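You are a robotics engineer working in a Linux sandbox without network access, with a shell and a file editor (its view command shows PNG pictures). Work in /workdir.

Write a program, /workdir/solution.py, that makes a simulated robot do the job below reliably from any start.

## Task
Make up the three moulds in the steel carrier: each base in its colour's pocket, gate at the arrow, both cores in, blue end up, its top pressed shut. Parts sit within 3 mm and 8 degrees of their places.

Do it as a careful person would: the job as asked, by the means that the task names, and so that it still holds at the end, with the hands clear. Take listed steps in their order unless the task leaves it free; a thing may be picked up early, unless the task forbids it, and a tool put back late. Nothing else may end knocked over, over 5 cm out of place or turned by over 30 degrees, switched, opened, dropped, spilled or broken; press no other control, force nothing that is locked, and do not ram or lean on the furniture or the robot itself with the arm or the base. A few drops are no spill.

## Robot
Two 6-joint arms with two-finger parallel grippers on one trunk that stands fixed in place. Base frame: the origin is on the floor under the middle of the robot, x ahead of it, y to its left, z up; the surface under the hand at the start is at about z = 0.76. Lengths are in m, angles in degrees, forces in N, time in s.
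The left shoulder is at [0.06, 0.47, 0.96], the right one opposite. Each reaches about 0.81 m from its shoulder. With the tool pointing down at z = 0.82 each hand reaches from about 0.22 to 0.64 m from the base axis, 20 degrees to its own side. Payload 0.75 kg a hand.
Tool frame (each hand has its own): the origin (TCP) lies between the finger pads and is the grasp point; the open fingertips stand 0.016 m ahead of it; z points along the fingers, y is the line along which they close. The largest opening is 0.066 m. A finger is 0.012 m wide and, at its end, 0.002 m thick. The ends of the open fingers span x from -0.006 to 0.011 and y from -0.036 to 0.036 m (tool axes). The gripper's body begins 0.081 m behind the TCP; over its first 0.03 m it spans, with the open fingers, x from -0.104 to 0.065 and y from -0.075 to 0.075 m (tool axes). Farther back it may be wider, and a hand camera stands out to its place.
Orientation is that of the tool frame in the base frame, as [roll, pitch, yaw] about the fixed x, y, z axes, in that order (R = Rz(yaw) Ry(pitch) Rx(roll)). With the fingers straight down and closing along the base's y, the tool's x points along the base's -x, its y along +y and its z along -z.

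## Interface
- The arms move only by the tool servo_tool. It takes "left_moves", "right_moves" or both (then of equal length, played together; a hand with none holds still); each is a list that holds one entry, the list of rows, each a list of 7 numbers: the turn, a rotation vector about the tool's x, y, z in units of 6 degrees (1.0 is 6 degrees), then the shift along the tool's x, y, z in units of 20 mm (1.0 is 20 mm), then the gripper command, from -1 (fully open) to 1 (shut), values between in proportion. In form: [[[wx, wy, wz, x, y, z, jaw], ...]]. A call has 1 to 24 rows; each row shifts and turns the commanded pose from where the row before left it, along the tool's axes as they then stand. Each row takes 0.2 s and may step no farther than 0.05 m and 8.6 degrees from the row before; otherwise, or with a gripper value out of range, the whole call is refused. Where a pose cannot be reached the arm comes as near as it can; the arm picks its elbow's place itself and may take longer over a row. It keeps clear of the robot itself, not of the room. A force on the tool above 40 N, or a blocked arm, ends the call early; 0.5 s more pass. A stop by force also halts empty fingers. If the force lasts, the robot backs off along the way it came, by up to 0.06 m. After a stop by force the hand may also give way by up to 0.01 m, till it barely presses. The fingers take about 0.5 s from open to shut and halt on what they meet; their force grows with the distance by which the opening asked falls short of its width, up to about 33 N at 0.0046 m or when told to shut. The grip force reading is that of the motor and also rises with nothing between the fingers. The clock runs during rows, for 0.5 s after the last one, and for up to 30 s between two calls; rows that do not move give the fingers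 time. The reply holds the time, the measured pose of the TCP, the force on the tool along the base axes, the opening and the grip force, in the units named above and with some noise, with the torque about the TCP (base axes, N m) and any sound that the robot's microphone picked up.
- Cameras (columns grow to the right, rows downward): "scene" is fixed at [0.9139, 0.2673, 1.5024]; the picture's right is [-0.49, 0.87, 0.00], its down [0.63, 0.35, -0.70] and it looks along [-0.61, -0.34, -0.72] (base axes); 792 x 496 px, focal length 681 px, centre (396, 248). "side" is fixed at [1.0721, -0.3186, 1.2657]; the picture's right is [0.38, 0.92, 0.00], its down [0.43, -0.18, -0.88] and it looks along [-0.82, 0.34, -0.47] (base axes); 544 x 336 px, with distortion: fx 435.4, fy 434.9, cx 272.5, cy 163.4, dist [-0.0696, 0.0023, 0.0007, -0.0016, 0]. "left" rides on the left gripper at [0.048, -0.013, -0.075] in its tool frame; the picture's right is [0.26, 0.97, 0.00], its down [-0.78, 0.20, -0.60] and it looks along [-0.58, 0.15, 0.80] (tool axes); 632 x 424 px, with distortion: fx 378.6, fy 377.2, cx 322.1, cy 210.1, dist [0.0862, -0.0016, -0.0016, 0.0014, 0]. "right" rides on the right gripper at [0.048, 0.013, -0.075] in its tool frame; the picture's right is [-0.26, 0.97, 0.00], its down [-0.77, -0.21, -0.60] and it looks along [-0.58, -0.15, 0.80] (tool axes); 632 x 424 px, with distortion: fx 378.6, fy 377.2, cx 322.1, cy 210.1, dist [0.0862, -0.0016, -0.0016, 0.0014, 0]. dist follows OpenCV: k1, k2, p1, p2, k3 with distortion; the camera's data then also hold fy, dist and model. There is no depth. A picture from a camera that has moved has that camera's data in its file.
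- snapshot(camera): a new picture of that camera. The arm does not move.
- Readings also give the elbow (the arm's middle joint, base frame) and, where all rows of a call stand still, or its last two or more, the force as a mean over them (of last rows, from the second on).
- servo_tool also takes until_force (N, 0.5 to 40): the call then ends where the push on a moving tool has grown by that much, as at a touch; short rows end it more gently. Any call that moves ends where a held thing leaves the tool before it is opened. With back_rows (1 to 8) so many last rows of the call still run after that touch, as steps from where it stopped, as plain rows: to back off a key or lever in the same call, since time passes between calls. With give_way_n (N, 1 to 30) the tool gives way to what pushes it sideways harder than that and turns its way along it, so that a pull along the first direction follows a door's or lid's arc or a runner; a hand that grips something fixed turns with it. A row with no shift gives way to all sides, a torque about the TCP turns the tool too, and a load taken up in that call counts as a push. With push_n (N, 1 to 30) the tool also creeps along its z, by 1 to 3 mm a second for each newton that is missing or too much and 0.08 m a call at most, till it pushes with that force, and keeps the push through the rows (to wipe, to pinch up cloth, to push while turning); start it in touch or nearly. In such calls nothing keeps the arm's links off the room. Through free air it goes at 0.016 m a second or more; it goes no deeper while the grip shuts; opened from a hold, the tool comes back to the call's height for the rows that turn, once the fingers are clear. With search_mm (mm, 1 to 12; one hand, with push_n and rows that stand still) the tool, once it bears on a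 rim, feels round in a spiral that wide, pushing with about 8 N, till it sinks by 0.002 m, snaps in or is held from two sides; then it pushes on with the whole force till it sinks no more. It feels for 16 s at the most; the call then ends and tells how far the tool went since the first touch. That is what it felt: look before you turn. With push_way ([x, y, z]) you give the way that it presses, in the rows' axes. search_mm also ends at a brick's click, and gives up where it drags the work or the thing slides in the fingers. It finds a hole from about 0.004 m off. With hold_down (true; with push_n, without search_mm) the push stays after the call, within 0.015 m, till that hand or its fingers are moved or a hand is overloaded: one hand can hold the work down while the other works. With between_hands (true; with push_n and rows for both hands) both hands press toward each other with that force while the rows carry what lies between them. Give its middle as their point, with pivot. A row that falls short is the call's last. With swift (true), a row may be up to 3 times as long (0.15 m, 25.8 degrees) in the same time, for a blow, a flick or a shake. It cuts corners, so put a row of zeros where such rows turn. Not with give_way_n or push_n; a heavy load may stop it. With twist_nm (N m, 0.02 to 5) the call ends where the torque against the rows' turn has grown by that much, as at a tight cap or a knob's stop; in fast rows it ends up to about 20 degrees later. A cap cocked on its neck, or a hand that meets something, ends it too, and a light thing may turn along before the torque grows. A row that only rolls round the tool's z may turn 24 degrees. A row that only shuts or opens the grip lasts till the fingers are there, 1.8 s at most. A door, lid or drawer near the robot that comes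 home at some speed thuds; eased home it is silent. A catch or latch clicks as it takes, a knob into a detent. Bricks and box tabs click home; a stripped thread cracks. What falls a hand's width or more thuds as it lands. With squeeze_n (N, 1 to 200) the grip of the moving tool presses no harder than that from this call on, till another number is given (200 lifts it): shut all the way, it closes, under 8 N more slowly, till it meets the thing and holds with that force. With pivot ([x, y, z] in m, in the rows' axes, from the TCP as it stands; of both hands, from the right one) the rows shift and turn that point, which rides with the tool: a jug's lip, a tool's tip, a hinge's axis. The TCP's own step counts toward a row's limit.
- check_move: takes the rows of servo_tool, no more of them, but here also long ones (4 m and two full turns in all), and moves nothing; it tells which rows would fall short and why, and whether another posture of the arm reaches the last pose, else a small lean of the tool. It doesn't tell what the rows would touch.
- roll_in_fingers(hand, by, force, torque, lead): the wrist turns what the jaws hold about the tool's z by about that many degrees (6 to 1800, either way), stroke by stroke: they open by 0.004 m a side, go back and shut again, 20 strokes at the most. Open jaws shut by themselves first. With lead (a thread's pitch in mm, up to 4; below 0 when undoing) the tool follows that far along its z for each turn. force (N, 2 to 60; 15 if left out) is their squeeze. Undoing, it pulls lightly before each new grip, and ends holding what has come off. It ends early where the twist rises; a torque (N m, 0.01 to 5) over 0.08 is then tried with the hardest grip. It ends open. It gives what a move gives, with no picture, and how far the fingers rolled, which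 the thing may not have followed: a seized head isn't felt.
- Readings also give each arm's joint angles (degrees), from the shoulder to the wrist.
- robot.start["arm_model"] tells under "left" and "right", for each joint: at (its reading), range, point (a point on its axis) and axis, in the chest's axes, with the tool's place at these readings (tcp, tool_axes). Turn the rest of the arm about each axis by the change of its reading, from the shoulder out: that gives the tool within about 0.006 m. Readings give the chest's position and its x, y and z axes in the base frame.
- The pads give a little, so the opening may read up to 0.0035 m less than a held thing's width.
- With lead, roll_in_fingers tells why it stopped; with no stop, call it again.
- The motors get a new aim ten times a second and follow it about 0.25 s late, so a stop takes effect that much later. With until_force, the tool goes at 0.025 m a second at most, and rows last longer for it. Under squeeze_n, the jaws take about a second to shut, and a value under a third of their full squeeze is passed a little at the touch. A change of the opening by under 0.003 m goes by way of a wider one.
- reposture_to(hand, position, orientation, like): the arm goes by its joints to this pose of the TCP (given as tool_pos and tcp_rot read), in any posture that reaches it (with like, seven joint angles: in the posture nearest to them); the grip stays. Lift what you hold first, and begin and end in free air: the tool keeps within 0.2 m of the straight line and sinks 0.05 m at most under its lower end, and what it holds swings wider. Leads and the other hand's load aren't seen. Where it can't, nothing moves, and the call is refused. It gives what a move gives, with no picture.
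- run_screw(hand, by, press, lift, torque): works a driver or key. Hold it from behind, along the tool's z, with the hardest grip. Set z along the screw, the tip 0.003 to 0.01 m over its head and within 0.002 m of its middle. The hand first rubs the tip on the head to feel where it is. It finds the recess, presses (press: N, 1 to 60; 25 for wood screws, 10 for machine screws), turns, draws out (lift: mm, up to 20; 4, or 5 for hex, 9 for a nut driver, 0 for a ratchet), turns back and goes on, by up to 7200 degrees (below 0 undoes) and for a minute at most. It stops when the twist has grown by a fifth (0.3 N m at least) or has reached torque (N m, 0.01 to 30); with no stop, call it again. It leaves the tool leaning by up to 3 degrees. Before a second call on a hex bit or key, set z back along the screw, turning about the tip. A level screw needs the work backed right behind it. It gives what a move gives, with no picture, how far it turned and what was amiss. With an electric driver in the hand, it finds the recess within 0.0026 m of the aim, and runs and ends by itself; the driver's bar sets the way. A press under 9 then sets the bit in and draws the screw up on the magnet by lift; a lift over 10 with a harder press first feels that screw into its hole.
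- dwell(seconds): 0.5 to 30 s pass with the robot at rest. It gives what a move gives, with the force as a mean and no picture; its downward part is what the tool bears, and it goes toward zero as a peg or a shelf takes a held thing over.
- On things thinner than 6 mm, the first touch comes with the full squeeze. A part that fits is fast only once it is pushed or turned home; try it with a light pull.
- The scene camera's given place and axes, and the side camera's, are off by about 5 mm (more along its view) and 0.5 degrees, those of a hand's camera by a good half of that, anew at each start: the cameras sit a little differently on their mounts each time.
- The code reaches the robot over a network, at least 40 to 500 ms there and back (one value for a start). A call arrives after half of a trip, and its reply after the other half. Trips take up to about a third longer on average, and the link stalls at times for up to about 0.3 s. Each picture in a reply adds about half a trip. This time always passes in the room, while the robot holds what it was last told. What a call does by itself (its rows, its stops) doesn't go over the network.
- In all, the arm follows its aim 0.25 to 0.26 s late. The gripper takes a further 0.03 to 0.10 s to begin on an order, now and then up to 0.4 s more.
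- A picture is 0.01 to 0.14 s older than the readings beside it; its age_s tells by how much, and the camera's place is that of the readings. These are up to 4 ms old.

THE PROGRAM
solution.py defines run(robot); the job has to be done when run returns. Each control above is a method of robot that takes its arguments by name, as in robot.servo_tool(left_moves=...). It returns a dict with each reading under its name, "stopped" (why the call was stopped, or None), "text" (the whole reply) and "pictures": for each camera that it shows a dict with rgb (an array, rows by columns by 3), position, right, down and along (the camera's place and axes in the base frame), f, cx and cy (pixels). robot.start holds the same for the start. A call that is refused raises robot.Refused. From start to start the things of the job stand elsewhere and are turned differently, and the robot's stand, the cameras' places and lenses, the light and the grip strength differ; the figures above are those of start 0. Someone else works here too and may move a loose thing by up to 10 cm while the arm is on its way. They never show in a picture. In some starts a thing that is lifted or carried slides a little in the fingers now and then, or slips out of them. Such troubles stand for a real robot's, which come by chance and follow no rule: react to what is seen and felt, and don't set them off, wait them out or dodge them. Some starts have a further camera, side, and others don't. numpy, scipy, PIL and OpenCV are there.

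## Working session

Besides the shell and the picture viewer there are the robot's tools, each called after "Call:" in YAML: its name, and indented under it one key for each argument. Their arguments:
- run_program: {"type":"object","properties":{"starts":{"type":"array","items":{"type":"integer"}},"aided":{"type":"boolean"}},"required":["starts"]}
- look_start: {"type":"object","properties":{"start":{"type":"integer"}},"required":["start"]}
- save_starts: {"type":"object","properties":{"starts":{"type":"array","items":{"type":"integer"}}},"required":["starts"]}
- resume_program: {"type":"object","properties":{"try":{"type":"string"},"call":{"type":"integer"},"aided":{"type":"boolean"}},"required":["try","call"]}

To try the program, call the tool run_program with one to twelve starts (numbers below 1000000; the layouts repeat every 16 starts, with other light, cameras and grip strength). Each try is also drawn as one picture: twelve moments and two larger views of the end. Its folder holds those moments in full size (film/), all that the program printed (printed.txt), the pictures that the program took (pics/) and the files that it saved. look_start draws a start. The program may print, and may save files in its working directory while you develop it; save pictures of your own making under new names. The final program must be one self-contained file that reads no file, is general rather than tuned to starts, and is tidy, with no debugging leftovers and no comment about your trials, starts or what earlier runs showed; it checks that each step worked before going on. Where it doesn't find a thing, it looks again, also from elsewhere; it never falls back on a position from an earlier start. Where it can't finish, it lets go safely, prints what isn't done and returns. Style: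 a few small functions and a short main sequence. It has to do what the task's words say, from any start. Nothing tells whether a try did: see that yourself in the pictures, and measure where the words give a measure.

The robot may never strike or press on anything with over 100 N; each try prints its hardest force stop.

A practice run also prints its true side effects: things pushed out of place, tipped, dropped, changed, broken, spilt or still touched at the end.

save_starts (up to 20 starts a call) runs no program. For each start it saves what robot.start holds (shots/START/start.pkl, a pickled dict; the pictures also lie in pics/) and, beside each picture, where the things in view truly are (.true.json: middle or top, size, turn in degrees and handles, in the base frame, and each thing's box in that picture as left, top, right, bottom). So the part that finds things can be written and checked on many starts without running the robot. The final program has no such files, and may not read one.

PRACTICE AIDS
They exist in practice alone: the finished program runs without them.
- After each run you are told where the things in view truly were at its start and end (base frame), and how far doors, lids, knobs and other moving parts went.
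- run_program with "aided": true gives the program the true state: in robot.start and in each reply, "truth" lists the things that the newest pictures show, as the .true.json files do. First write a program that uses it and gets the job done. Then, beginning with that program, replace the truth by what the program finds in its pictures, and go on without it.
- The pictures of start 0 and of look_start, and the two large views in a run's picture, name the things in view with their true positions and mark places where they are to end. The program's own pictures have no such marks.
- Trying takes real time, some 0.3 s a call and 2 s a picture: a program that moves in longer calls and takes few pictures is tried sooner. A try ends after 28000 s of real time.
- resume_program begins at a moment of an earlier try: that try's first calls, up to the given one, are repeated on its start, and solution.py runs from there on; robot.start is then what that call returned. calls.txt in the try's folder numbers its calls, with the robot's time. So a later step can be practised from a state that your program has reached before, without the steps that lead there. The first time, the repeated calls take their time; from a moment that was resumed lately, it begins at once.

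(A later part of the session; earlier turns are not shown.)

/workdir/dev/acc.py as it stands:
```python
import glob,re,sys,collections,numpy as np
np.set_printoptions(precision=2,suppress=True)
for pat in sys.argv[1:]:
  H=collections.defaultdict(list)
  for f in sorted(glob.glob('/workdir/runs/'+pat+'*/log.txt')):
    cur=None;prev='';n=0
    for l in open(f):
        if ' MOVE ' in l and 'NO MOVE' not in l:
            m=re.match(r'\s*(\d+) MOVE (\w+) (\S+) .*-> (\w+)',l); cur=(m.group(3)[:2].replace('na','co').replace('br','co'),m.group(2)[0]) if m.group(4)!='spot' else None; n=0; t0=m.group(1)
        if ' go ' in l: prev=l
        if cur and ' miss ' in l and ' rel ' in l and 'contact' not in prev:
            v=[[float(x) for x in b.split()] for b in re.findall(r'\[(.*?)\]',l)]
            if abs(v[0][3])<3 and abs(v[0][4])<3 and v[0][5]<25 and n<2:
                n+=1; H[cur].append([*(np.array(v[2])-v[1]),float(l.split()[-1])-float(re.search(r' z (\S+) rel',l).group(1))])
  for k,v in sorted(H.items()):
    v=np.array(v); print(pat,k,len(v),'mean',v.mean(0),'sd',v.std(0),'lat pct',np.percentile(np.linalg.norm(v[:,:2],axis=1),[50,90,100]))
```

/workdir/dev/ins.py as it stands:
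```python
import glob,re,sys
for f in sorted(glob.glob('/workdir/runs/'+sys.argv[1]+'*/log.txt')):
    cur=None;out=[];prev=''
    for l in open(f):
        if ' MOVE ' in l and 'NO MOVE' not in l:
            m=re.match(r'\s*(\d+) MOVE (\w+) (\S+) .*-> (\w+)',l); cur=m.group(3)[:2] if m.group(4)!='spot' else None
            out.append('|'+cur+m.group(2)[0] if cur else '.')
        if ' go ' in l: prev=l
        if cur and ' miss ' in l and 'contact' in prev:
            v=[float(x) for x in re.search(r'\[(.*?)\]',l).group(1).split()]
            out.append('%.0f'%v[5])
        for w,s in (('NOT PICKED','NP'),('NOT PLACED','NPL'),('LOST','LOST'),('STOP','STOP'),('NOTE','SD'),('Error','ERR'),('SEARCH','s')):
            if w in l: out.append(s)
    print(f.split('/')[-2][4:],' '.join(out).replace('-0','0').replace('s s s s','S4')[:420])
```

Call:
run_program:
  starts: [29,44,53,50,49,47,41,43]
  aided: true

```text
start 29: the program ran to its end; ended at 1128 s after 722 calls; force stops 0; side effects: none; picture: runs/013_start29/film.png
truly, at the start (base frame, m): steel mould carrier middle [0.399, 0.126, 0.767], turned -93.0 degrees; pink mould base middle [0.279, 0.189, 0.774], turned -89.0 degrees; broad blue-tipped core middle [0.426, -0.075, 0.781], turned -90.0 degrees; narrow blue-tipped core middle [0.386, -0.075, 0.781], turned -90.0 degrees; brown mould base middle [0.284, 0.052, 0.774], turned -76.0 degrees; broad blue-tipped core middle [0.47, -0.059, 0.776], turned -98.0 degrees; narrow blue-tipped core middle [0.359, -0.02, 0.776], turned -134.0 degrees; purple mould base middle [0.319, 0.362, 0.774], turned -108.0 degrees; broad blue-tipped core middle [0.472, -0.116, 0.776], turned -74.0 degrees; narrow blue-tipped core middle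 [0.315, -0.157, 0.776], turned 96.0 degrees; pink mould top middle [0.299, -0.25, 0.77], turned -102.0 degrees; brown mould top middle [0.275, -0.042, 0.77], turned -85.0 degrees; purple mould top middle [0.318, -0.107, 0.77], turned -91.0 degrees; core stand middle [0.406, -0.115, 0.767], turned -90.0 degrees; bench scale tare button middle [0.534, -0.225, 0.779], slid to -0.0 (shut 0.0, open 0.002); talc tin lid middle [0.545, 0.2, 0.778], turned -90.0 degrees
truly, at the end (base frame, m): steel mould carrier middle [0.399, 0.125, 0.767], turned -93.0 degrees; pink mould base middle [0.4, 0.199, 0.78], turned -93.0 degrees; broad blue-tipped core middle [0.397, 0.048, 0.794], turned -91.0 degrees; narrow blue-tipped core middle [0.376, 0.048, 0.794], turned -90.0 degrees; brown mould base middle [0.395, 0.125, 0.78], turned -93.0 degrees; broad blue-tipped core middle [0.401, 0.125, 0.79], turned -93.0 degrees; narrow blue-tipped core middle [0.381, 0.126, 0.79], turned -92.0 degrees; purple mould base middle [0.39, 0.046, 0.785], turned -91.0 degrees; broad blue-tipped core middle [0.406, 0.198, 0.79], turned -93.0 degrees; narrow blue-tipped core middle [0.385, 0.199, 0.79], turned -93.0 degrees; pink mould top middle [0.4, 0.199, 0.802], turned -93.0 degrees; brown mould top middle [0.395, 0.125, 0.802], turned -90.0 degrees; purple mould top middle [0.39, 0.051, 0.806], turned -90.0 degrees; power switch middle [0.495, 0.472, 0.964], turned to 90.0 degrees (shut 0.0, open 90.0); emergency stop middle [0.505, 0.463, 1.057], slid to 0.0 (shut 0.0, open 0.007); zero key middle [0.543, 0.513, 0.963], slid to -0.0 (shut 0.0, open 0.002)
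truly, parts that move: bench scale tare button slides from 0 (shut) to 2 (open) mm: -0 at the start, -0 to -0 on the way, -0 at the end; power switch turns from 0 (shut) to 90 (open) degrees: 90 at the start, 90 to 90 on the way, 90 at the end; emergency stop slides from 0 (shut) to 7 (open) mm: 0 at the start, 0 to 0 on the way, 0 at the end; zero key slides from 0 (shut) to 2 (open) mm: -0 at the start, -0 to -0 on the way, -0 at the end
Not done: purple top not pressed shut
seated 12 cpu 70

start 44: the program ran to its end; ended at 643 s after 437 calls; force stops 0; side effects: none; picture: runs/013_start44/film.png
truly, at the start (base frame, m): steel mould carrier middle [0.448, 0.18, 0.767], turned -93.0 degrees; pink mould base middle [0.329, 0.196, 0.774], turned -83.0 degrees; broad blue-tipped core middle [0.476, -0.025, 0.781], turned -90.0 degrees; narrow blue-tipped core middle [0.406, -0.019, 0.776], turned 46.0 degrees; brown mould base middle [0.321, 0.11, 0.774], turned 158.0 degrees; broad blue-tipped core middle [0.403, 0.032, 0.776], turned -84.0 degrees; narrow blue-tipped core middle [0.436, -0.065, 0.781], turned -90.0 degrees; purple mould base middle [0.341, 0.276, 0.774], turned -77.0 degrees; broad blue-tipped core middle [0.476, -0.105, 0.781], turned -90.0 degrees; narrow blue-tipped core middle [0.329, -0.031, 0.776], turned -114.0 degrees; pink mould top middle [0.352, -0.267, 0.77], turned 89.0 degrees; brown mould top middle [0.317, 0.018, 0.77], turned -92.0 degrees; purple mould top middle [0.326, -0.102, 0.77], turned -103.0 degrees; core stand middle [0.456, -0.065, 0.767], turned -90.0 degrees; wax ring middle [0.596, 0.131, 0.767], turned -82.0 degrees; wax ring middle [0.591, 0.09, 0.767], turned -104.0 degrees
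truly, at the end (base frame, m): steel mould carrier middle [0.448, 0.18, 0.767], turned -93.0 degrees; pink mould base middle [0.448, 0.253, 0.78], turned -93.0 degrees; broad blue-tipped core middle [0.455, 0.253, 0.79], turned 87.0 degrees; narrow blue-tipped core middle [0.425, 0.106, 0.79], turned 87.0 degrees; brown mould base middle [0.445, 0.179, 0.78], turned -93.0 degrees; broad blue-tipped core middle [0.45, 0.179, 0.79], turned 87.0 degrees; narrow blue-tipped core middle [0.433, 0.254, 0.79], turned 87.0 degrees; purple mould base middle [0.44, 0.106, 0.78], turned -93.0 degrees; broad blue-tipped core middle [0.476, -0.103, 0.781], turned -90.0 degrees; narrow blue-tipped core middle [0.43, 0.18, 0.79], turned 87.0 degrees; pink mould top middle [0.352, -0.267, 0.77], turned 89.0 degrees; brown mould top middle [0.445, 0.179, 0.802], turned -93.0 degrees; purple mould top middle [0.326, -0.102, 0.77], turned -103.0 degrees; rubber stamp middle [0.59, -0.29, 0.796], turned -84.0 degrees; talc tin lid middle [0.595, 0.25, 0.778], turned -90.0 degrees; talc tin middle [0.595, 0.25, 0.771], turned -90.0 degrees
truly, parts that move: bench scale tare button slides from 0 (shut) to 2 (open) mm: -0 at the start, -0 to -0 on the way, -0 at the end
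Not done: pink top not pressed shut; no broad core in the purple base; purple top not pressed shut
seated 9 cpu 43

start 53: the program ran to its end; ended at 1090 s after 767 calls; force stops 0; side effects: none; picture: runs/013_start53/film.png
truly, at the start (base frame, m): steel mould carrier middle [0.457, 0.038, 0.767], turned -98.0 degrees; pink mould base middle [0.326, 0.109, 0.774], turned 87.0 degrees; broad blue-tipped core middle [0.476, -0.125, 0.781], turned -90.0 degrees; narrow blue-tipped core middle [0.377, -0.133, 0.776], turned -147.0 degrees; brown mould base middle [0.332, 0.025, 0.774], turned -101.0 degrees; broad blue-tipped core middle [0.519, -0.126, 0.776], turned 107.0 degrees; narrow blue-tipped core middle [0.436, -0.165, 0.781], turned -90.0 degrees; purple mould base middle [0.375, 0.222, 0.774], turned 128.0 degrees; broad blue-tipped core middle [0.519, -0.205, 0.776], turned 167.0 degrees; narrow blue-tipped core middle [0.39, -0.196, 0.776], turned 29.0 degrees; pink mould top middle [0.416, -0.317, 0.77], turned 60.0 degrees; brown mould top middle [0.341, -0.067, 0.77], turned -18.0 degrees; purple mould top middle [0.316, -0.18, 0.77], turned -87.0 degrees; core stand middle [0.456, -0.165, 0.767], turned -90.0 degrees; bench scale tare button middle [0.584, -0.275, 0.779], slid to -0.0 (shut 0.0, open 0.002); wax ring middle [0.591, -0.01, 0.767], turned -104.0 degrees
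truly, at the end (base frame, m): steel mould carrier middle [0.458, 0.038, 0.767], turned -98.0 degrees; pink mould base middle [0.464, 0.111, 0.78], turned -98.0 degrees; broad blue-tipped core middle [0.451, -0.035, 0.79], turned -99.0 degrees; narrow blue-tipped core middle [0.44, 0.039, 0.79], turned -98.0 degrees; brown mould base middle [0.454, 0.037, 0.78], turned -98.0 degrees; broad blue-tipped core middle [0.461, 0.036, 0.79], turned 82.0 degrees; narrow blue-tipped core middle [0.43, -0.032, 0.79], turned -98.0 degrees; purple mould base middle [0.445, -0.035, 0.78], turned -98.0 degrees; broad blue-tipped core middle [0.47, 0.11, 0.79], turned -98.0 degrees; narrow blue-tipped core middle [0.45, 0.112, 0.79], turned 82.0 degrees; pink mould top middle [0.465, 0.111, 0.803], turned -98.0 degrees; brown mould top middle [0.454, 0.037, 0.802], turned -98.0 degrees; purple mould top middle [0.445, -0.035, 0.802], turned -98.0 degrees; core stand middle [0.454, -0.166, 0.767], turned -90.0 degrees; bench scale tare button middle [0.584, -0.275, 0.779], slid to -0.0 (shut 0.0, open 0.002); rubber stamp middle [0.59, -0.39, 0.796], turned -84.0 degrees
truly, parts that move: bench scale tare button slides from 0 (shut) to 2 (open) mm: -0 at the start, -0 to -0 on the way, -0 at the end
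All three moulds are made up.
seated 12 cpu 69

start 50: the program ran to its end; ended at 1022 s after 725 calls; force stops 0; side effects: none; picture: runs/013_start50/film.png
truly, at the start (base frame, m): steel mould carrier middle [0.407, 0.102, 0.767], turned 83.0 degrees; pink mould base middle [0.267, 0.152, 0.774], turned -74.0 degrees; broad blue-tipped core middle [0.447, -0.074, 0.781], turned -95.0 degrees; narrow blue-tipped core middle [0.351, -0.055, 0.776], turned 48.0 degrees; brown mould base middle [0.289, 0.067, 0.774], turned -84.0 degrees; broad blue-tipped core middle [0.444, -0.114, 0.781], turned -95.0 degrees; narrow blue-tipped core middle [0.344, -0.145, 0.776], turned 98.0 degrees; purple mould base middle [0.27, 0.251, 0.774], turned 79.0 degrees; broad blue-tipped core middle [0.39, -0.234, 0.776], turned 48.0 degrees; narrow blue-tipped core middle [0.346, -0.197, 0.776], turned 174.0 degrees; pink mould top middle [0.286, -0.214, 0.77], turned 1.0 degrees; brown mould top middle [0.277, -0.031, 0.77], turned -81.0 degrees; purple mould top middle [0.264, -0.112, 0.77], turned -99.0 degrees; core stand middle [0.424, -0.112, 0.767], turned -95.0 degrees; bench scale tare button middle [0.534, -0.225, 0.779], slid to -0.0 (shut 0.0, open 0.002); rubber stamp middle [0.54, -0.34, 0.796], turned -84.0 degrees
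truly, at the end (base frame, m): steel mould carrier middle [0.407, 0.102, 0.767], turned 83.0 degrees; pink mould base middle [0.403, 0.027, 0.78], turned 83.0 degrees; broad blue-tipped core middle [0.397, 0.028, 0.79], turned -97.0 degrees; narrow blue-tipped core middle [0.435, 0.172, 0.79], turned -96.0 degrees; brown mould base middle [0.412, 0.1, 0.78], turned 83.0 degrees; broad blue-tipped core middle [0.406, 0.101, 0.79], turned 82.0 degrees; narrow blue-tipped core middle [0.427, 0.098, 0.79], turned -97.0 degrees; purple mould base middle [0.421, 0.174, 0.78], turned 83.0 degrees; broad blue-tipped core middle [0.414, 0.175, 0.79], turned 83.0 degrees; narrow blue-tipped core middle [0.418, 0.025, 0.79], turned -97.0 degrees; pink mould top middle [0.403, 0.027, 0.802], turned 84.0 degrees; brown mould top middle [0.412, 0.1, 0.802], turned 83.0 degrees; purple mould top middle [0.421, 0.174, 0.802], turned 83.0 degrees; power switch middle [0.495, 0.472, 0.964], turned to 90.0 degrees (shut 0.0, open 90.0); emergency stop middle [0.505, 0.463, 1.057], slid to 0.0 (shut 0.0, open 0.007); zero key middle [0.543, 0.513, 0.963], slid to -0.0 (shut 0.0, open 0.002)
truly, parts that move: bench scale tare button slides from 0 (shut) to 2 (open) mm: -0 at the start, -0 to -0 on the way, -0 at the end; power switch turns from 0 (shut) to 90 (open) degrees: 90 at the start, 90 to 90 on the way, 90 at the end; emergency stop slides from 0 (shut) to 7 (open) mm: 0 at the start, 0 to 0 on the way, 0 at the end; zero key slides from 0 (shut) to 2 (open) mm: -0 at the start, -0 to -0 on the way, -0 at the end
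All three moulds are made up.
seated 12 cpu 54

start 49: the program ran to its end; ended at 1054 s after 660 calls; force stops 0; side effects: none; picture: runs/013_start49/film.png
truly, at the start (base frame, m): steel mould carrier middle [0.443, 0.195, 0.767], turned -89.0 degrees; pink mould base middle [0.332, 0.181, 0.774], turned -90.0 degrees; broad blue-tipped core middle [0.505, 0.026, 0.776], turned -139.0 degrees; narrow blue-tipped core middle [0.294, -0.037, 0.776], turned 83.0 degrees; brown mould base middle [0.324, 0.11, 0.774], turned -94.0 degrees; broad blue-tipped core middle [0.476, -0.065, 0.781], turned -90.0 degrees; narrow blue-tipped core middle [0.436, -0.065, 0.781], turned -90.0 degrees; purple mould base middle [0.442, 0.365, 0.774], turned 55.0 degrees; broad blue-tipped core middle [0.519, -0.171, 0.776], turned 24.0 degrees; narrow blue-tipped core middle [0.457, -0.185, 0.776], turned 120.0 degrees; pink mould top middle [0.391, -0.195, 0.77], turned 117.0 degrees; brown mould top middle [0.318, 0.041, 0.77], turned 80.0 degrees; purple mould top middle [0.428, 0.043, 0.77], turned -90.0 degrees; core stand middle [0.456, -0.065, 0.767], turned -90.0 degrees; bench scale tare button middle [0.584, -0.175, 0.779], slid to -0.0 (shut 0.0, open 0.002); rubber stamp middle [0.59, -0.29, 0.796], turned -84.0 degrees
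truly, at the end (base frame, m): steel mould carrier middle [0.444, 0.195, 0.767], turned -89.0 degrees; pink mould base middle [0.439, 0.269, 0.78], turned -88.0 degrees; broad blue-tipped core middle [0.448, 0.12, 0.79], turned -89.0 degrees; narrow blue-tipped core middle [0.426, 0.194, 0.79], turned -89.0 degrees; brown mould base middle [0.44, 0.194, 0.78], turned -89.0 degrees; broad blue-tipped core middle [0.446, 0.194, 0.79], turned -88.0 degrees; narrow blue-tipped core middle [0.426, 0.12, 0.79], turned 91.0 degrees; purple mould base middle [0.442, 0.12, 0.78], turned -89.0 degrees; broad blue-tipped core middle [0.444, 0.269, 0.79], turned 92.0 degrees; narrow blue-tipped core middle [0.424, 0.269, 0.79], turned 92.0 degrees; pink mould top middle [0.391, -0.195, 0.77], turned 117.0 degrees; brown mould top middle [0.44, 0.194, 0.802], turned -89.0 degrees; purple mould top middle [0.442, 0.12, 0.802], turned -88.0 degrees; power switch middle [0.545, 0.522, 0.964], turned to 90.0 degrees (shut 0.0, open 90.0); emergency stop middle [0.555, 0.513, 1.057], slid to 0.0 (shut 0.0, open 0.007); rubber stamp middle [0.59, -0.29, 0.796], turned -84.0 degrees
truly, parts that move: bench scale tare button slides from 0 (shut) to 2 (open) mm: -0 at the start, -0 to -0 on the way, -0 at the end; power switch turns from 0 (shut) to 90 (open) degrees: 90 at the start, 90 to 90 on the way, 90 at the end; emergency stop slides from 0 (shut) to 7 (open) mm: 0 at the start, 0 to 0 on the way, 0 at the end
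Not done: pink top not pressed shut
seated 11 cpu 71

start 47: the program ran to its end; ended at 983 s after 641 calls; force stops 0; side effects: none; picture: runs/013_start47/film.png
truly, at the start (base frame, m): steel mould carrier middle [0.503, 0.205, 0.767], turned -94.0 degrees; pink mould base middle [0.383, 0.267, 0.774], turned -83.0 degrees; broad blue-tipped core middle [0.564, 0.052, 0.776], turned 42.0 degrees; narrow blue-tipped core middle [0.38, 0.036, 0.776], turned 157.0 degrees; brown mould base middle [0.381, 0.157, 0.774], turned -95.0 degrees; broad blue-tipped core middle [0.526, -0.015, 0.781], turned -90.0 degrees; narrow blue-tipped core middle [0.349, 0.036, 0.776], turned -7.0 degrees; purple mould base middle [0.442, 0.406, 0.774], turned 91.0 degrees; broad blue-tipped core middle [0.53, -0.122, 0.776], turned -32.0 degrees; narrow blue-tipped core middle [0.536, -0.175, 0.776], turned -89.0 degrees; pink mould top middle [0.399, -0.14, 0.77], turned -97.0 degrees; brown mould top middle [0.394, 0.09, 0.77], turned -94.0 degrees; purple mould top middle [0.379, -0.031, 0.77], turned -86.0 degrees; core stand middle [0.506, -0.015, 0.767], turned -90.0 degrees; bench scale tare button middle [0.634, -0.125, 0.779], slid to -0.0 (shut 0.0, open 0.002); rubber stamp middle [0.64, -0.24, 0.796], turned -84.0 degrees
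truly, at the end (base frame, m): steel mould carrier middle [0.504, 0.204, 0.767], turned -94.0 degrees; pink mould base middle [0.505, 0.278, 0.78], turned -94.0 degrees; broad blue-tipped core middle [0.507, 0.204, 0.79], turned 86.0 degrees; narrow blue-tipped core middle [0.481, 0.131, 0.79], turned -94.0 degrees; brown mould base middle [0.5, 0.204, 0.78], turned -94.0 degrees; broad blue-tipped core middle [0.502, 0.129, 0.79], turned 87.0 degrees; narrow blue-tipped core middle [0.485, 0.205, 0.79], turned -94.0 degrees; purple mould base middle [0.495, 0.13, 0.78], turned -94.0 degrees; broad blue-tipped core middle [0.511, 0.277, 0.79], turned 85.0 degrees; narrow blue-tipped core middle [0.491, 0.279, 0.79], turned 86.0 degrees; pink mould top middle [0.505, 0.278, 0.802], turned -93.0 degrees; brown mould top middle [0.5, 0.204, 0.802], turned -94.0 degrees; purple mould top middle [0.495, 0.13, 0.802], turned -94.0 degrees; power switch middle [0.595, 0.572, 0.964], turned to 90.0 degrees (shut 0.0, open 90.0); emergency stop middle [0.605, 0.563, 1.057], slid to 0.0 (shut 0.0, open 0.007); talc tin lid middle [0.645, 0.3, 0.778], turned -90.0 degrees
truly, parts that move: bench scale tare button slides from 0 (shut) to 2 (open) mm: -0 at the start, -0 to -0 on the way, -0 at the end; power switch turns from 0 (shut) to 90 (open) degrees: 90 at the start, 90 to 90 on the way, 90 at the end; emergency stop slides from 0 (shut) to 7 (open) mm: 0 at the start, 0 to 0 on the way, 0 at the end
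All three moulds are made up.
seated 12 cpu 69

start 41: the program ran to its end; ended at 1407 s after 793 calls; force stops 0; side effects: none; picture: runs/013_start41/film.png
truly, at the start (base frame, m): steel mould carrier middle [0.458, 0.16, 0.767], turned -83.0 degrees; pink mould base middle [0.309, 0.207, 0.774], turned -6.0 degrees; broad blue-tipped core middle [0.516, 0.001, 0.776], turned -131.0 degrees; narrow blue-tipped core middle [0.388, -0.076, 0.776], turned -59.0 degrees; brown mould base middle [0.326, 0.102, 0.774], turned -34.0 degrees; broad blue-tipped core middle [0.508, -0.058, 0.776], turned -122.0 degrees; narrow blue-tipped core middle [0.436, -0.065, 0.781], turned -90.0 degrees; purple mould base middle [0.345, 0.378, 0.774], turned -24.0 degrees; broad blue-tipped core middle [0.533, -0.098, 0.769], turned 86.0 degrees; narrow blue-tipped core middle [0.39, -0.108, 0.776], turned 73.0 degrees; pink mould top middle [0.404, -0.195, 0.77], turned -95.0 degrees; brown mould top middle [0.344, 0.006, 0.77], turned -90.0 degrees; purple mould top middle [0.326, -0.098, 0.77], turned 167.0 degrees; core stand middle [0.456, -0.065, 0.767], turned -90.0 degrees; bench scale tare button middle [0.584, -0.175, 0.779], slid to -0.0 (shut 0.0, open 0.002); rubber stamp middle [0.59, -0.29, 0.796], turned -84.0 degrees
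truly, at the end (base frame, m): steel mould carrier middle [0.459, 0.16, 0.767], turned -83.0 degrees; pink mould base middle [0.447, 0.232, 0.78], turned -83.0 degrees; broad blue-tipped core middle [0.463, 0.159, 0.79], turned -83.0 degrees; narrow blue-tipped core middle [0.432, 0.23, 0.79], turned 97.0 degrees; brown mould base middle [0.456, 0.158, 0.78], turned -83.0 degrees; broad blue-tipped core middle [0.471, 0.086, 0.79], turned -83.0 degrees; narrow blue-tipped core middle [0.451, 0.083, 0.79], turned -83.0 degrees; purple mould base middle [0.465, 0.085, 0.78], turned -83.0 degrees; broad blue-tipped core middle [0.453, 0.232, 0.79], turned -83.0 degrees; narrow blue-tipped core middle [0.441, 0.156, 0.79], turned 97.0 degrees; pink mould top middle [0.447, 0.232, 0.802], turned -83.0 degrees; brown mould top middle [0.456, 0.158, 0.802], turned -83.0 degrees; purple mould top middle [0.465, 0.085, 0.802], turned -85.0 degrees; rubber stamp middle [0.59, -0.29, 0.796], turned -84.0 degrees; talc tin lid middle [0.595, 0.25, 0.778], turned -90.0 degrees; core stand middle [0.456, -0.064, 0.767], turned -90.0 degrees
truly, parts that move: bench scale tare button slides from 0 (shut) to 2 (open) mm: -0 at the start, -0 to -0 on the way, -0 at the end; power switch turns from 0 (shut) to 90 (open) degrees: 90 at the start, 90 to 90 on the way, 90 at the end
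All three moulds are made up.
seated 12 cpu 115

start 43: the program ran to its end; ended at 945 s after 661 calls; force stops 0; side effects: none; picture: runs/013_start43/film.png
truly, at the start (base frame, m): steel mould carrier middle [0.411, 0.083, 0.767], turned -92.0 degrees; pink mould base middle [0.311, 0.181, 0.774], turned -1.0 degrees; broad blue-tipped core middle [0.469, -0.093, 0.776], turned -104.0 degrees; narrow blue-tipped core middle [0.386, -0.075, 0.781], turned -90.0 degrees; brown mould base middle [0.275, 0.057, 0.774], turned -92.0 degrees; broad blue-tipped core middle [0.426, -0.115, 0.781], turned -90.0 degrees; narrow blue-tipped core middle [0.386, -0.115, 0.781], turned -90.0 degrees; purple mould base middle [0.322, 0.282, 0.774], turned -64.0 degrees; broad blue-tipped core middle [0.47, -0.221, 0.776], turned 145.0 degrees; narrow blue-tipped core middle [0.419, -0.191, 0.766], turned 161.0 degrees; pink mould top middle [0.29, -0.202, 0.77], turned 145.0 degrees; brown mould top middle [0.287, -0.014, 0.77], turned -76.0 degrees; purple mould top middle [0.288, -0.107, 0.77], turned -106.0 degrees; wax ring middle [0.541, 0.04, 0.767], turned -104.0 degrees; wax ring middle [0.546, 0.081, 0.767], turned -82.0 degrees; core stand middle [0.406, -0.115, 0.767], turned -90.0 degrees
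truly, at the end (base frame, m): steel mould carrier middle [0.411, 0.082, 0.767], turned -92.0 degrees; pink mould base middle [0.411, 0.155, 0.78], turned -92.0 degrees; broad blue-tipped core middle [0.417, 0.155, 0.79], turned 88.0 degrees; narrow blue-tipped core middle [0.395, 0.156, 0.79], turned 88.0 degrees; brown mould base middle [0.408, 0.081, 0.78], turned -92.0 degrees; broad blue-tipped core middle [0.411, 0.008, 0.79], turned -92.0 degrees; narrow blue-tipped core middle [0.39, 0.008, 0.79], turned -92.0 degrees; purple mould base middle [0.405, 0.008, 0.78], turned -92.0 degrees; broad blue-tipped core middle [0.414, 0.082, 0.79], turned -92.0 degrees; narrow blue-tipped core middle [0.393, 0.082, 0.79], turned -92.0 degrees; pink mould top middle [0.411, 0.155, 0.802], turned -92.0 degrees; brown mould top middle [0.408, 0.081, 0.802], turned -92.0 degrees; purple mould top middle [0.405, 0.008, 0.802], turned -93.0 degrees; rubber stamp middle [0.54, -0.34, 0.796], turned -84.0 degrees; core stand middle [0.405, -0.115, 0.767], turned -90.0 degrees; bench scale tare button middle [0.534, -0.225, 0.779], slid to -0.0 (shut 0.0, open 0.002)
truly, parts that move: bench scale tare button slides from 0 (shut) to 2 (open) mm: -0 at the start, -0 to -0 on the way, -0 at the end
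All three moulds are made up.
seated 12 cpu 83
```

```bash
cd /workdir; python3 dev/ins.py 013; python3 dev/acc.py 013; for s in 44 49; do grep -E 'NO MOVE|Error|END (top|broad)' runs/013_start$s/log.txt | sed -E 's/ +/ /g' | cut -c1-100 | head -9; done
```

```text
start29 |bal |bal |bal |nal |nar |brr . |nal . |brl . |brl |tol |tor . |tol STOP SD NPL S4 S4 . NPL s . NP . LOST NPL |tol
start41 s s s |bal |bal |bal |nal |brl |nal |nal |brl . . NP S4 S4 |tol S4 S4 . NP S4 S4 |tol S4 S4 S4 S4 . NPL s |brl . |tol
start43 |bal |bal |bal LOST NP s |bal |nar |brr |nal |brr . |brl . NPL s |nal |tol |tor . |tol
start44 LOST LOST LOST LOST LOST LOST LOST LOST s s LOST s s s |bal |bal LOST NP s |bal |bal |brl |nal |nal |nal . NP |brl |tol
start47 S4 s s |bal LOST NP s |bal |bal |bal |nal |nal |brl . |brl . |brl . |nal |tol |tol . |tol
start49 s |bal |bal |bal |nal |brl . |nal . . |nal . . |brl . |tol . |brl |tol
start50 |bal |bal |bal |brr |nal . |brl |brr |nar . |nal |tol |tor |tol
start53 S4 |bal |bal |bal |nar |brr |nar . |nal . |brl . |brl |tor . |tol . |tol
013 ('ba', 'l') 48 mean [-0.2   0.41 -1.33] sd [0.91 0.58 0.69] lat pct [0.89 1.75 2.73]
013 ('co', 'l') 72 mean [0.02 0.09 0.17] sd [0.75 0.7  0.97] lat pct [0.67 1.62 2.75]
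013 ('co', 'r') 22 mean [-0.05  0.18  0.38] sd [0.55 0.53 0.67] lat pct [0.63 1.21 1.49]
013 ('to', 'l') 34 mean [-0.01  0.11  0.34] sd [0.43 0.52 0.6 ] lat pct [0.56 1.   1.17]
013 ('to', 'r') 8 mean [-0.17 -0.26  0.83] sd [0.34 0.38 0.84] lat pct [0.57 0.73 1.02]
 611 NO MOVE
 633 NO MOVE
 633 NO MOVE
 633 NO MOVE
 633 NO MOVE
 642 END broad/bl [ 470.2 267.5 30.3] y-91 t0 s0.84 in pink
 642 END top/pu [350.8 -90.9 10.5] y-101 t0 s0.99
 642 END top/pi [ 367.9 -256.1 8.8] y92 t1 s0.99
 642 END broad/bl [ 467.4 193.6 30.5] y-91 t0 s0.88 in brown
1006 NO MOVE
1043 NO MOVE
1043 NO MOVE
1043 NO MOVE
1043 NO MOVE
1053 END top/pi [ 387.9 -194.2 10. ] y117 t0 s0.53
1053 END broad/bl [ 445.7 121.4 30.6] y92 t0 s0.69 in purple
1053 END broad/bl [ 444.4 194.7 30.7] y91 t0 s0.89 in brown
1053 END top/br [ 438.5 194.6 42.8] y-89 t0 s0.97 in brown
```

```bash
cd /workdir; awk '/MOVE .* top\/pu/{p=1} p{print} /PLACED top\/pu.* in /{exit}' runs/013_start29/log.txt | grep -E 'MOVE|miss|contact|PLACED|LOST' | sed -E 's/ +/ /g; s/TRUE //' | cut -c1-130 | tail -48
```

```text
 665 MOVE right top/pu [ 316.6 -104.8 10.2] y-90 t0 s0.85 -> purple [ 388.1 54.6] cost 2.11 tilt 20 20 w46 q [ 64. -18. 28. -20. 7
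 695 miss [ -0. 0.4 2.5 -72.6 -159.6 -3.2] tilt 0 yaw -91.0 z 38 rel [ -74. -158.] est [ -72.5 -159.6] z 38.7
 699 miss [ -0.3 -0.2 -0.1 -4.1 -74.4 41.9] tilt 0 yaw -93.0 z 84 rel [ -5. -74.] est [ -4.2 -74.4] z 83.9
 702 miss [-0.3 -0.3 -0.3 1.3 -0.1 42.6] tilt 0 yaw -94.0 z 85 rel [ 1. 0.] est [ 1.2 -0. ] z 84.3
 708 miss [-0.4 -0. -0.2 -1.5 -0.1 17. ] tilt 0 yaw -94.0 z 59 rel [-1. 0.] est [-1.5 -0.1] z 58.7
 714 miss [ 0.7 -0.7 0.1 -0.6 3.5 19.4] tilt 1 yaw -93.0 z 62 rel [-1. 3.] est [-0.7 3.4] z 61.3
 716 miss [-0.3 0.5 -0.3 -1.6 0.3 16.6] tilt 1 yaw -94.0 z 59 rel [-1. 0.] est [-1.5 0.3] z 58.5
 722 miss [ 0.4 -0.1 -0. -0.8 2.1 18.8] tilt 0 yaw -93.0 z 61 rel [-1. 2.] est [-0.8 2. ] z 60.7
 728 miss [ 0.1 -0.1 -0. -0. 1.1 0.1] tilt 0 yaw -93.0 z 42 rel [ 0. 1.] est [-0. 1.1] z 42.0
 732 PLACED top/pu [ 387.9 52.9 41.6] y-93 t0 s1.00 in purple [ 0.1 -0. 0. -0. -0. -0.1] tilt 0 yaw -93.0 z 42 rel [ 0. 0.] est [-
```

```bash
cd /workdir; ls; wc -l src/*.py dev/*.py; cat src/1_*.py src/2_*.py
```

```text
dev
pics
runs
shots
solution.py
src
start0
tt.py
v
    61 src/1_geometry.py
   140 src/2_things.py
   298 src/3_vision.py
   188 src/4_arm.py
   254 src/5_bench.py
   107 src/6_plan.py
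   279 src/7_job.py
    16 dev/acc.py
    22 dev/ae.py
    27 dev/ae2.py
    50 dev/ba.py
    19 dev/band.py
    27 dev/dbg.py
    13 dev/ed.py
    16 dev/f1.py
    40 dev/fing.py
    19 dev/fr.py
    30 dev/fr2.py
   108 dev/hook.py
    31 dev/hue.py
    14 dev/ins.py
    62 dev/kin0.py
    21 dev/kin1.py
    27 dev/lay.py
    26 dev/m1.py
    33 dev/m2.py
    15 dev/mk.py
    17 dev/mk2.py
    21 dev/rect.py
    11 dev/rs.py
     7 dev/sheet.py
    11 dev/show.py
    13 dev/sum.py
    22 dev/t1.py
     9 dev/t2.py
    16 dev/t3.py
    29 dev/t4.py
    28 dev/t5.py
    27 dev/t6.py
   160 dev/vis0.py
  2314 total
"""Make up the three moulds in the steel carrier: bases, then cores, then tops, pressed shut.

The parts are found by fitting their shapes to the edges in the hand cameras' pictures. A first
survey also calibrates the arms. Each round of the main loop then plans one pick and place from
what was last seen, by way of a bare spot on the table where one grip cannot do it all.
Lengths are in metres and angles in radians; poses are 4 x 4 matrices in the base frame.
"""
from dataclasses import dataclass, replace
from functools import cache
from itertools import product

import cv2
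import numpy as np
from numpy.linalg import inv, norm
from scipy.optimize import least_squares
from scipy.spatial.transform import Rotation

MM, DEG = 0.001, np.pi / 180
TABLE = 0.76


# ---------------------------------------------------------------- poses

def pose(R, p=(0, 0, 0)):
    T = np.zeros(np.broadcast_shapes(np.shape(R)[:-2], np.shape(p)[:-1]) + (4, 4))
    T[..., :3, :3], T[..., :3, 3], T[..., 3, 3] = R, p, 1
    return T


def shift(x=0.0, y=0.0, z=0.0):
    return pose(np.eye(3), np.stack(np.broadcast_arrays(x, y, z), -1))


def turn(axis, angle):
    return pose(Rotation.from_rotvec(np.multiply.outer(angle, np.eye(3)["xyz".index(axis)])).as_matrix())


def exp(step):
    """The pose of a step: a rotation vector followed by a shift."""
    return pose(cv2.Rodrigues(np.array(step[:3], float))[0], step[3:])


def log(T):
    return np.concatenate([Rotation.from_matrix(T[..., :3, :3]).as_rotvec(), T[..., :3, 3]], -1)


def apply(T, points):
    return np.asarray(points) @ np.swapaxes(T[..., :3, :3], -1, -2) + T[..., :3, 3][..., None, :]


def apart(A, B):
    """The distance and the angle between two poses."""
    step = log(inv(A) @ B)
    return norm(step[3:]), norm(step[:3])


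def spread(tilt, yaw, across, height):
    """How far a pose may be off, from degrees and millimetres."""
    return np.array([tilt * DEG, tilt * DEG, yaw * DEG, across * MM, across * MM, height * MM])


# ---------------------------------------------------------------- the things and their shapes

POCKETS = {"pink": -74 * MM, "brown": 0.0, "purple": 74 * MM}
CORES = ("broad", "narrow")
SIZE = {"carrier": (226, 98, 14), "base": (45.8, 63.8, 26), "top": (45.8, 63.8, 20),
        "broad": (11.5, 18, 32), "narrow": (11.5, 14.7, 32)}
SEAT_ON_BASE = {"broad": shift(0, 6 * MM, 8 * MM), "narrow": shift(0, -15 * MM, 8 * MM),
                "top": shift(0, 0, 26 * MM)}
STAND_FLOOR, STAND_TOP = 5 * MM, 14 * MM
FACES = [turn(axis, angle * DEG) for axis, angle in
         (("x", 0), ("x", 90), ("x", -90), ("y", 90), ("y", -90), ("x", 180))]


@dataclass(eq=False)
class Thing:
    """Its own frame has the origin in the middle of its underside and y toward the gate."""
    kind: str
    colour: str
    T: np.ndarray
    seen_from: float = TABLE - 0.05     # below this height it is hidden, as in the core stand
    holder: object = None               # the thing that it is seated in
    shut: bool = False                  # whether a top has been pressed home
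    score: float = 0.0
    weight: np.ndarray = None           # what the last picture told about its pose

    @property
    def size(self):
        return np.array(SIZE[self.kind]) * MM

    @property
    def middle(self):
        return self.T[:3, 3] + self.T[:3, 2] * self.size[2] / 2

    @property
    def upright(self):
        return self.T[2, 2] > 0.9

    def corners(self):
        return apply(self.T, np.array(list(product((-0.5, 0.5), (-0.5, 0.5), (0, 1)))) * self.size)


def resting(kind, x, y, yaw, face=FACES[0], floor=TABLE):
    """The pose of a thing that rests on one of its faces, with its middle above x, y."""
    size = np.array(SIZE[kind]) * MM
    height = abs(face[2, :3]) @ size / 2
    return shift(x, y, floor + height) @ turn("z", yaw) @ face @ shift(z=-size[2] / 2)


def seat_of(kind, holder, colour):
    """Where a thing belongs in the carrier or in a base."""
    return holder.T @ (shift(POCKETS[colour], -4 * MM, 6 * MM) if kind == "base" else SEAT_ON_BASE[kind])


def twins(kind, T):
    """The poses in which a thing looks the same."""
    return [T, T @ turn("z", np.pi)] if kind in CORES else [T]


def levelled(thing):
    """A thing's pose without the small tilt that is only an error of sight."""
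    axis = np.argmax(abs(thing.T[2, :3]))
    up = thing.T[:3, axis] * np.sign(thing.T[2, axis])
    if up[2] < np.cos(5 * DEG):
        return thing.T
    return shift(*thing.middle) @ exp([*np.cross(up, [0, 0, 1]), 0, 0, 0]) @ shift(*-thing.middle) @ thing.T


def settled(thing):
    """A thing's pose, levelled and drawn halfway to what it rests on, so that errors do not add up."""
    T = levelled(thing)
    if thing.holder:
        floors = [seat_of(thing.kind, thing.holder, thing.colour)[2, 3]]
    else:
        floors = [TABLE, TABLE + STAND_FLOOR * (thing.kind in CORES)]
    lift = min(replace(thing, T=T).corners()[:, 2].min() - floors, key=abs)
    return shift(z=-lift / 2) @ T if abs(lift) < 5 * MM else T


def sits_in(thing, holder):
    """Whether a thing is in its seat in the holder."""
    seats = twins(thing.kind, seat_of(thing.kind, holder, thing.colour))
    return any(np.all(np.less(apart(thing.T, seat), (4 * MM, 5 * DEG))) for seat in seats)


def plate(x, width, y0, y1, z):
    return np.array([[x + side * width / 2, y, z] for side in (-1, 1) for y in (y0, y1)])


def rounded(kind, levels, radius=2.2):
    """Points on a block with round corners; each level is a height and an inset, in mm."""
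    half, points = np.array(SIZE[kind][:2]) / 2, []
    for (z, inset), signs, angle in product(levels, product((-1, 1), repeat=2), np.arange(4) * 30 * DEG):
        bend = max(radius - inset, 0.3 * radius)
        points.append([*signs * (half - inset - bend + bend * np.array([np.cos(angle), np.sin(angle)])), z])
    return np.array(points)


@cache
def patches(kind, colour):
    """A thing's convex patches of one paint each, as points in its own frame."""
    if kind == "carrier":
        found = []
        for paint, x in POCKETS.items():
            x /= MM
            arrow = np.array([[x, 32.7, 14], [x + 9, 46, 14], [x - 9, 46, 14]])
            found += [(plate(x, 40, -46.6, -40.6, 14), paint), (plate(x, 39.8, -33.1, 24.8, 6), paint),
                      (arrow, "dark")]
    elif kind in CORES:
        found = [(rounded(kind, [(0, 1.8), (1.8, 0), (15, 0)]), "pink"),
                 (rounded(kind, [(19.1, 0), (28.9, 0), (32, 2)]), "blue")]
    else:
        edge = [(0, 2.15), (0.29, 1.08), (1.08, 0.29), (2.15, 0)]
        found = [(rounded(kind, edge + [(SIZE[kind][2] - z, inset) for z, inset in edge]), colour)]
        if kind == "base":
            found += [(plate(0, 12.8, -3.7, 15.5, 25.6), "dark"), (plate(0, 12.8, -23, -7.1, 25.6), "dark")]
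        else:
            around = np.arange(12) * 30 * DEG
            found.append((np.c_[4.2 * np.cos(around), 16.9 + 4.2 * np.sin(around), np.full(12, 20)], "yellow"))
    return [(points * MM, paint) for points, paint in found]


@cache
def solids(kind):
    """The boxes of a thing that block the view, as lowest and highest corners."""
    if kind == "carrier":
        boxes = [[(x0, -49, 0), (x1, 49, 14)] for x0, x1 in ((-113, -97.6), (-50.4, -23.6), (23.6, 50.4), (97.6, 113))]
        boxes += [[(-113, -49, 0), (113, -36.6, 14)], [(-113, 28.6, 0), (113, 49, 14)]]
    else:
        x, y, z = SIZE[kind]
        boxes = [[(-x / 2, -y / 2, 0), (x / 2, y / 2, 30 if kind in CORES else z)]]
    return np.array(boxes) * MM


def finger(opening, side):
    """The corners of a finger's wedge, in the tool frame."""
    wedge = np.array([[-1.8, 0, 16.4], [8.1, 0, 16.5], [8.1, 1.7, 16.5],
                      [19.4, 26.6, -40], [-22.1, 5.6, -40], [15.1, 5, -40]]) * MM
    return (wedge + [0, opening / 2, 0]) * [1, side, 1]
```

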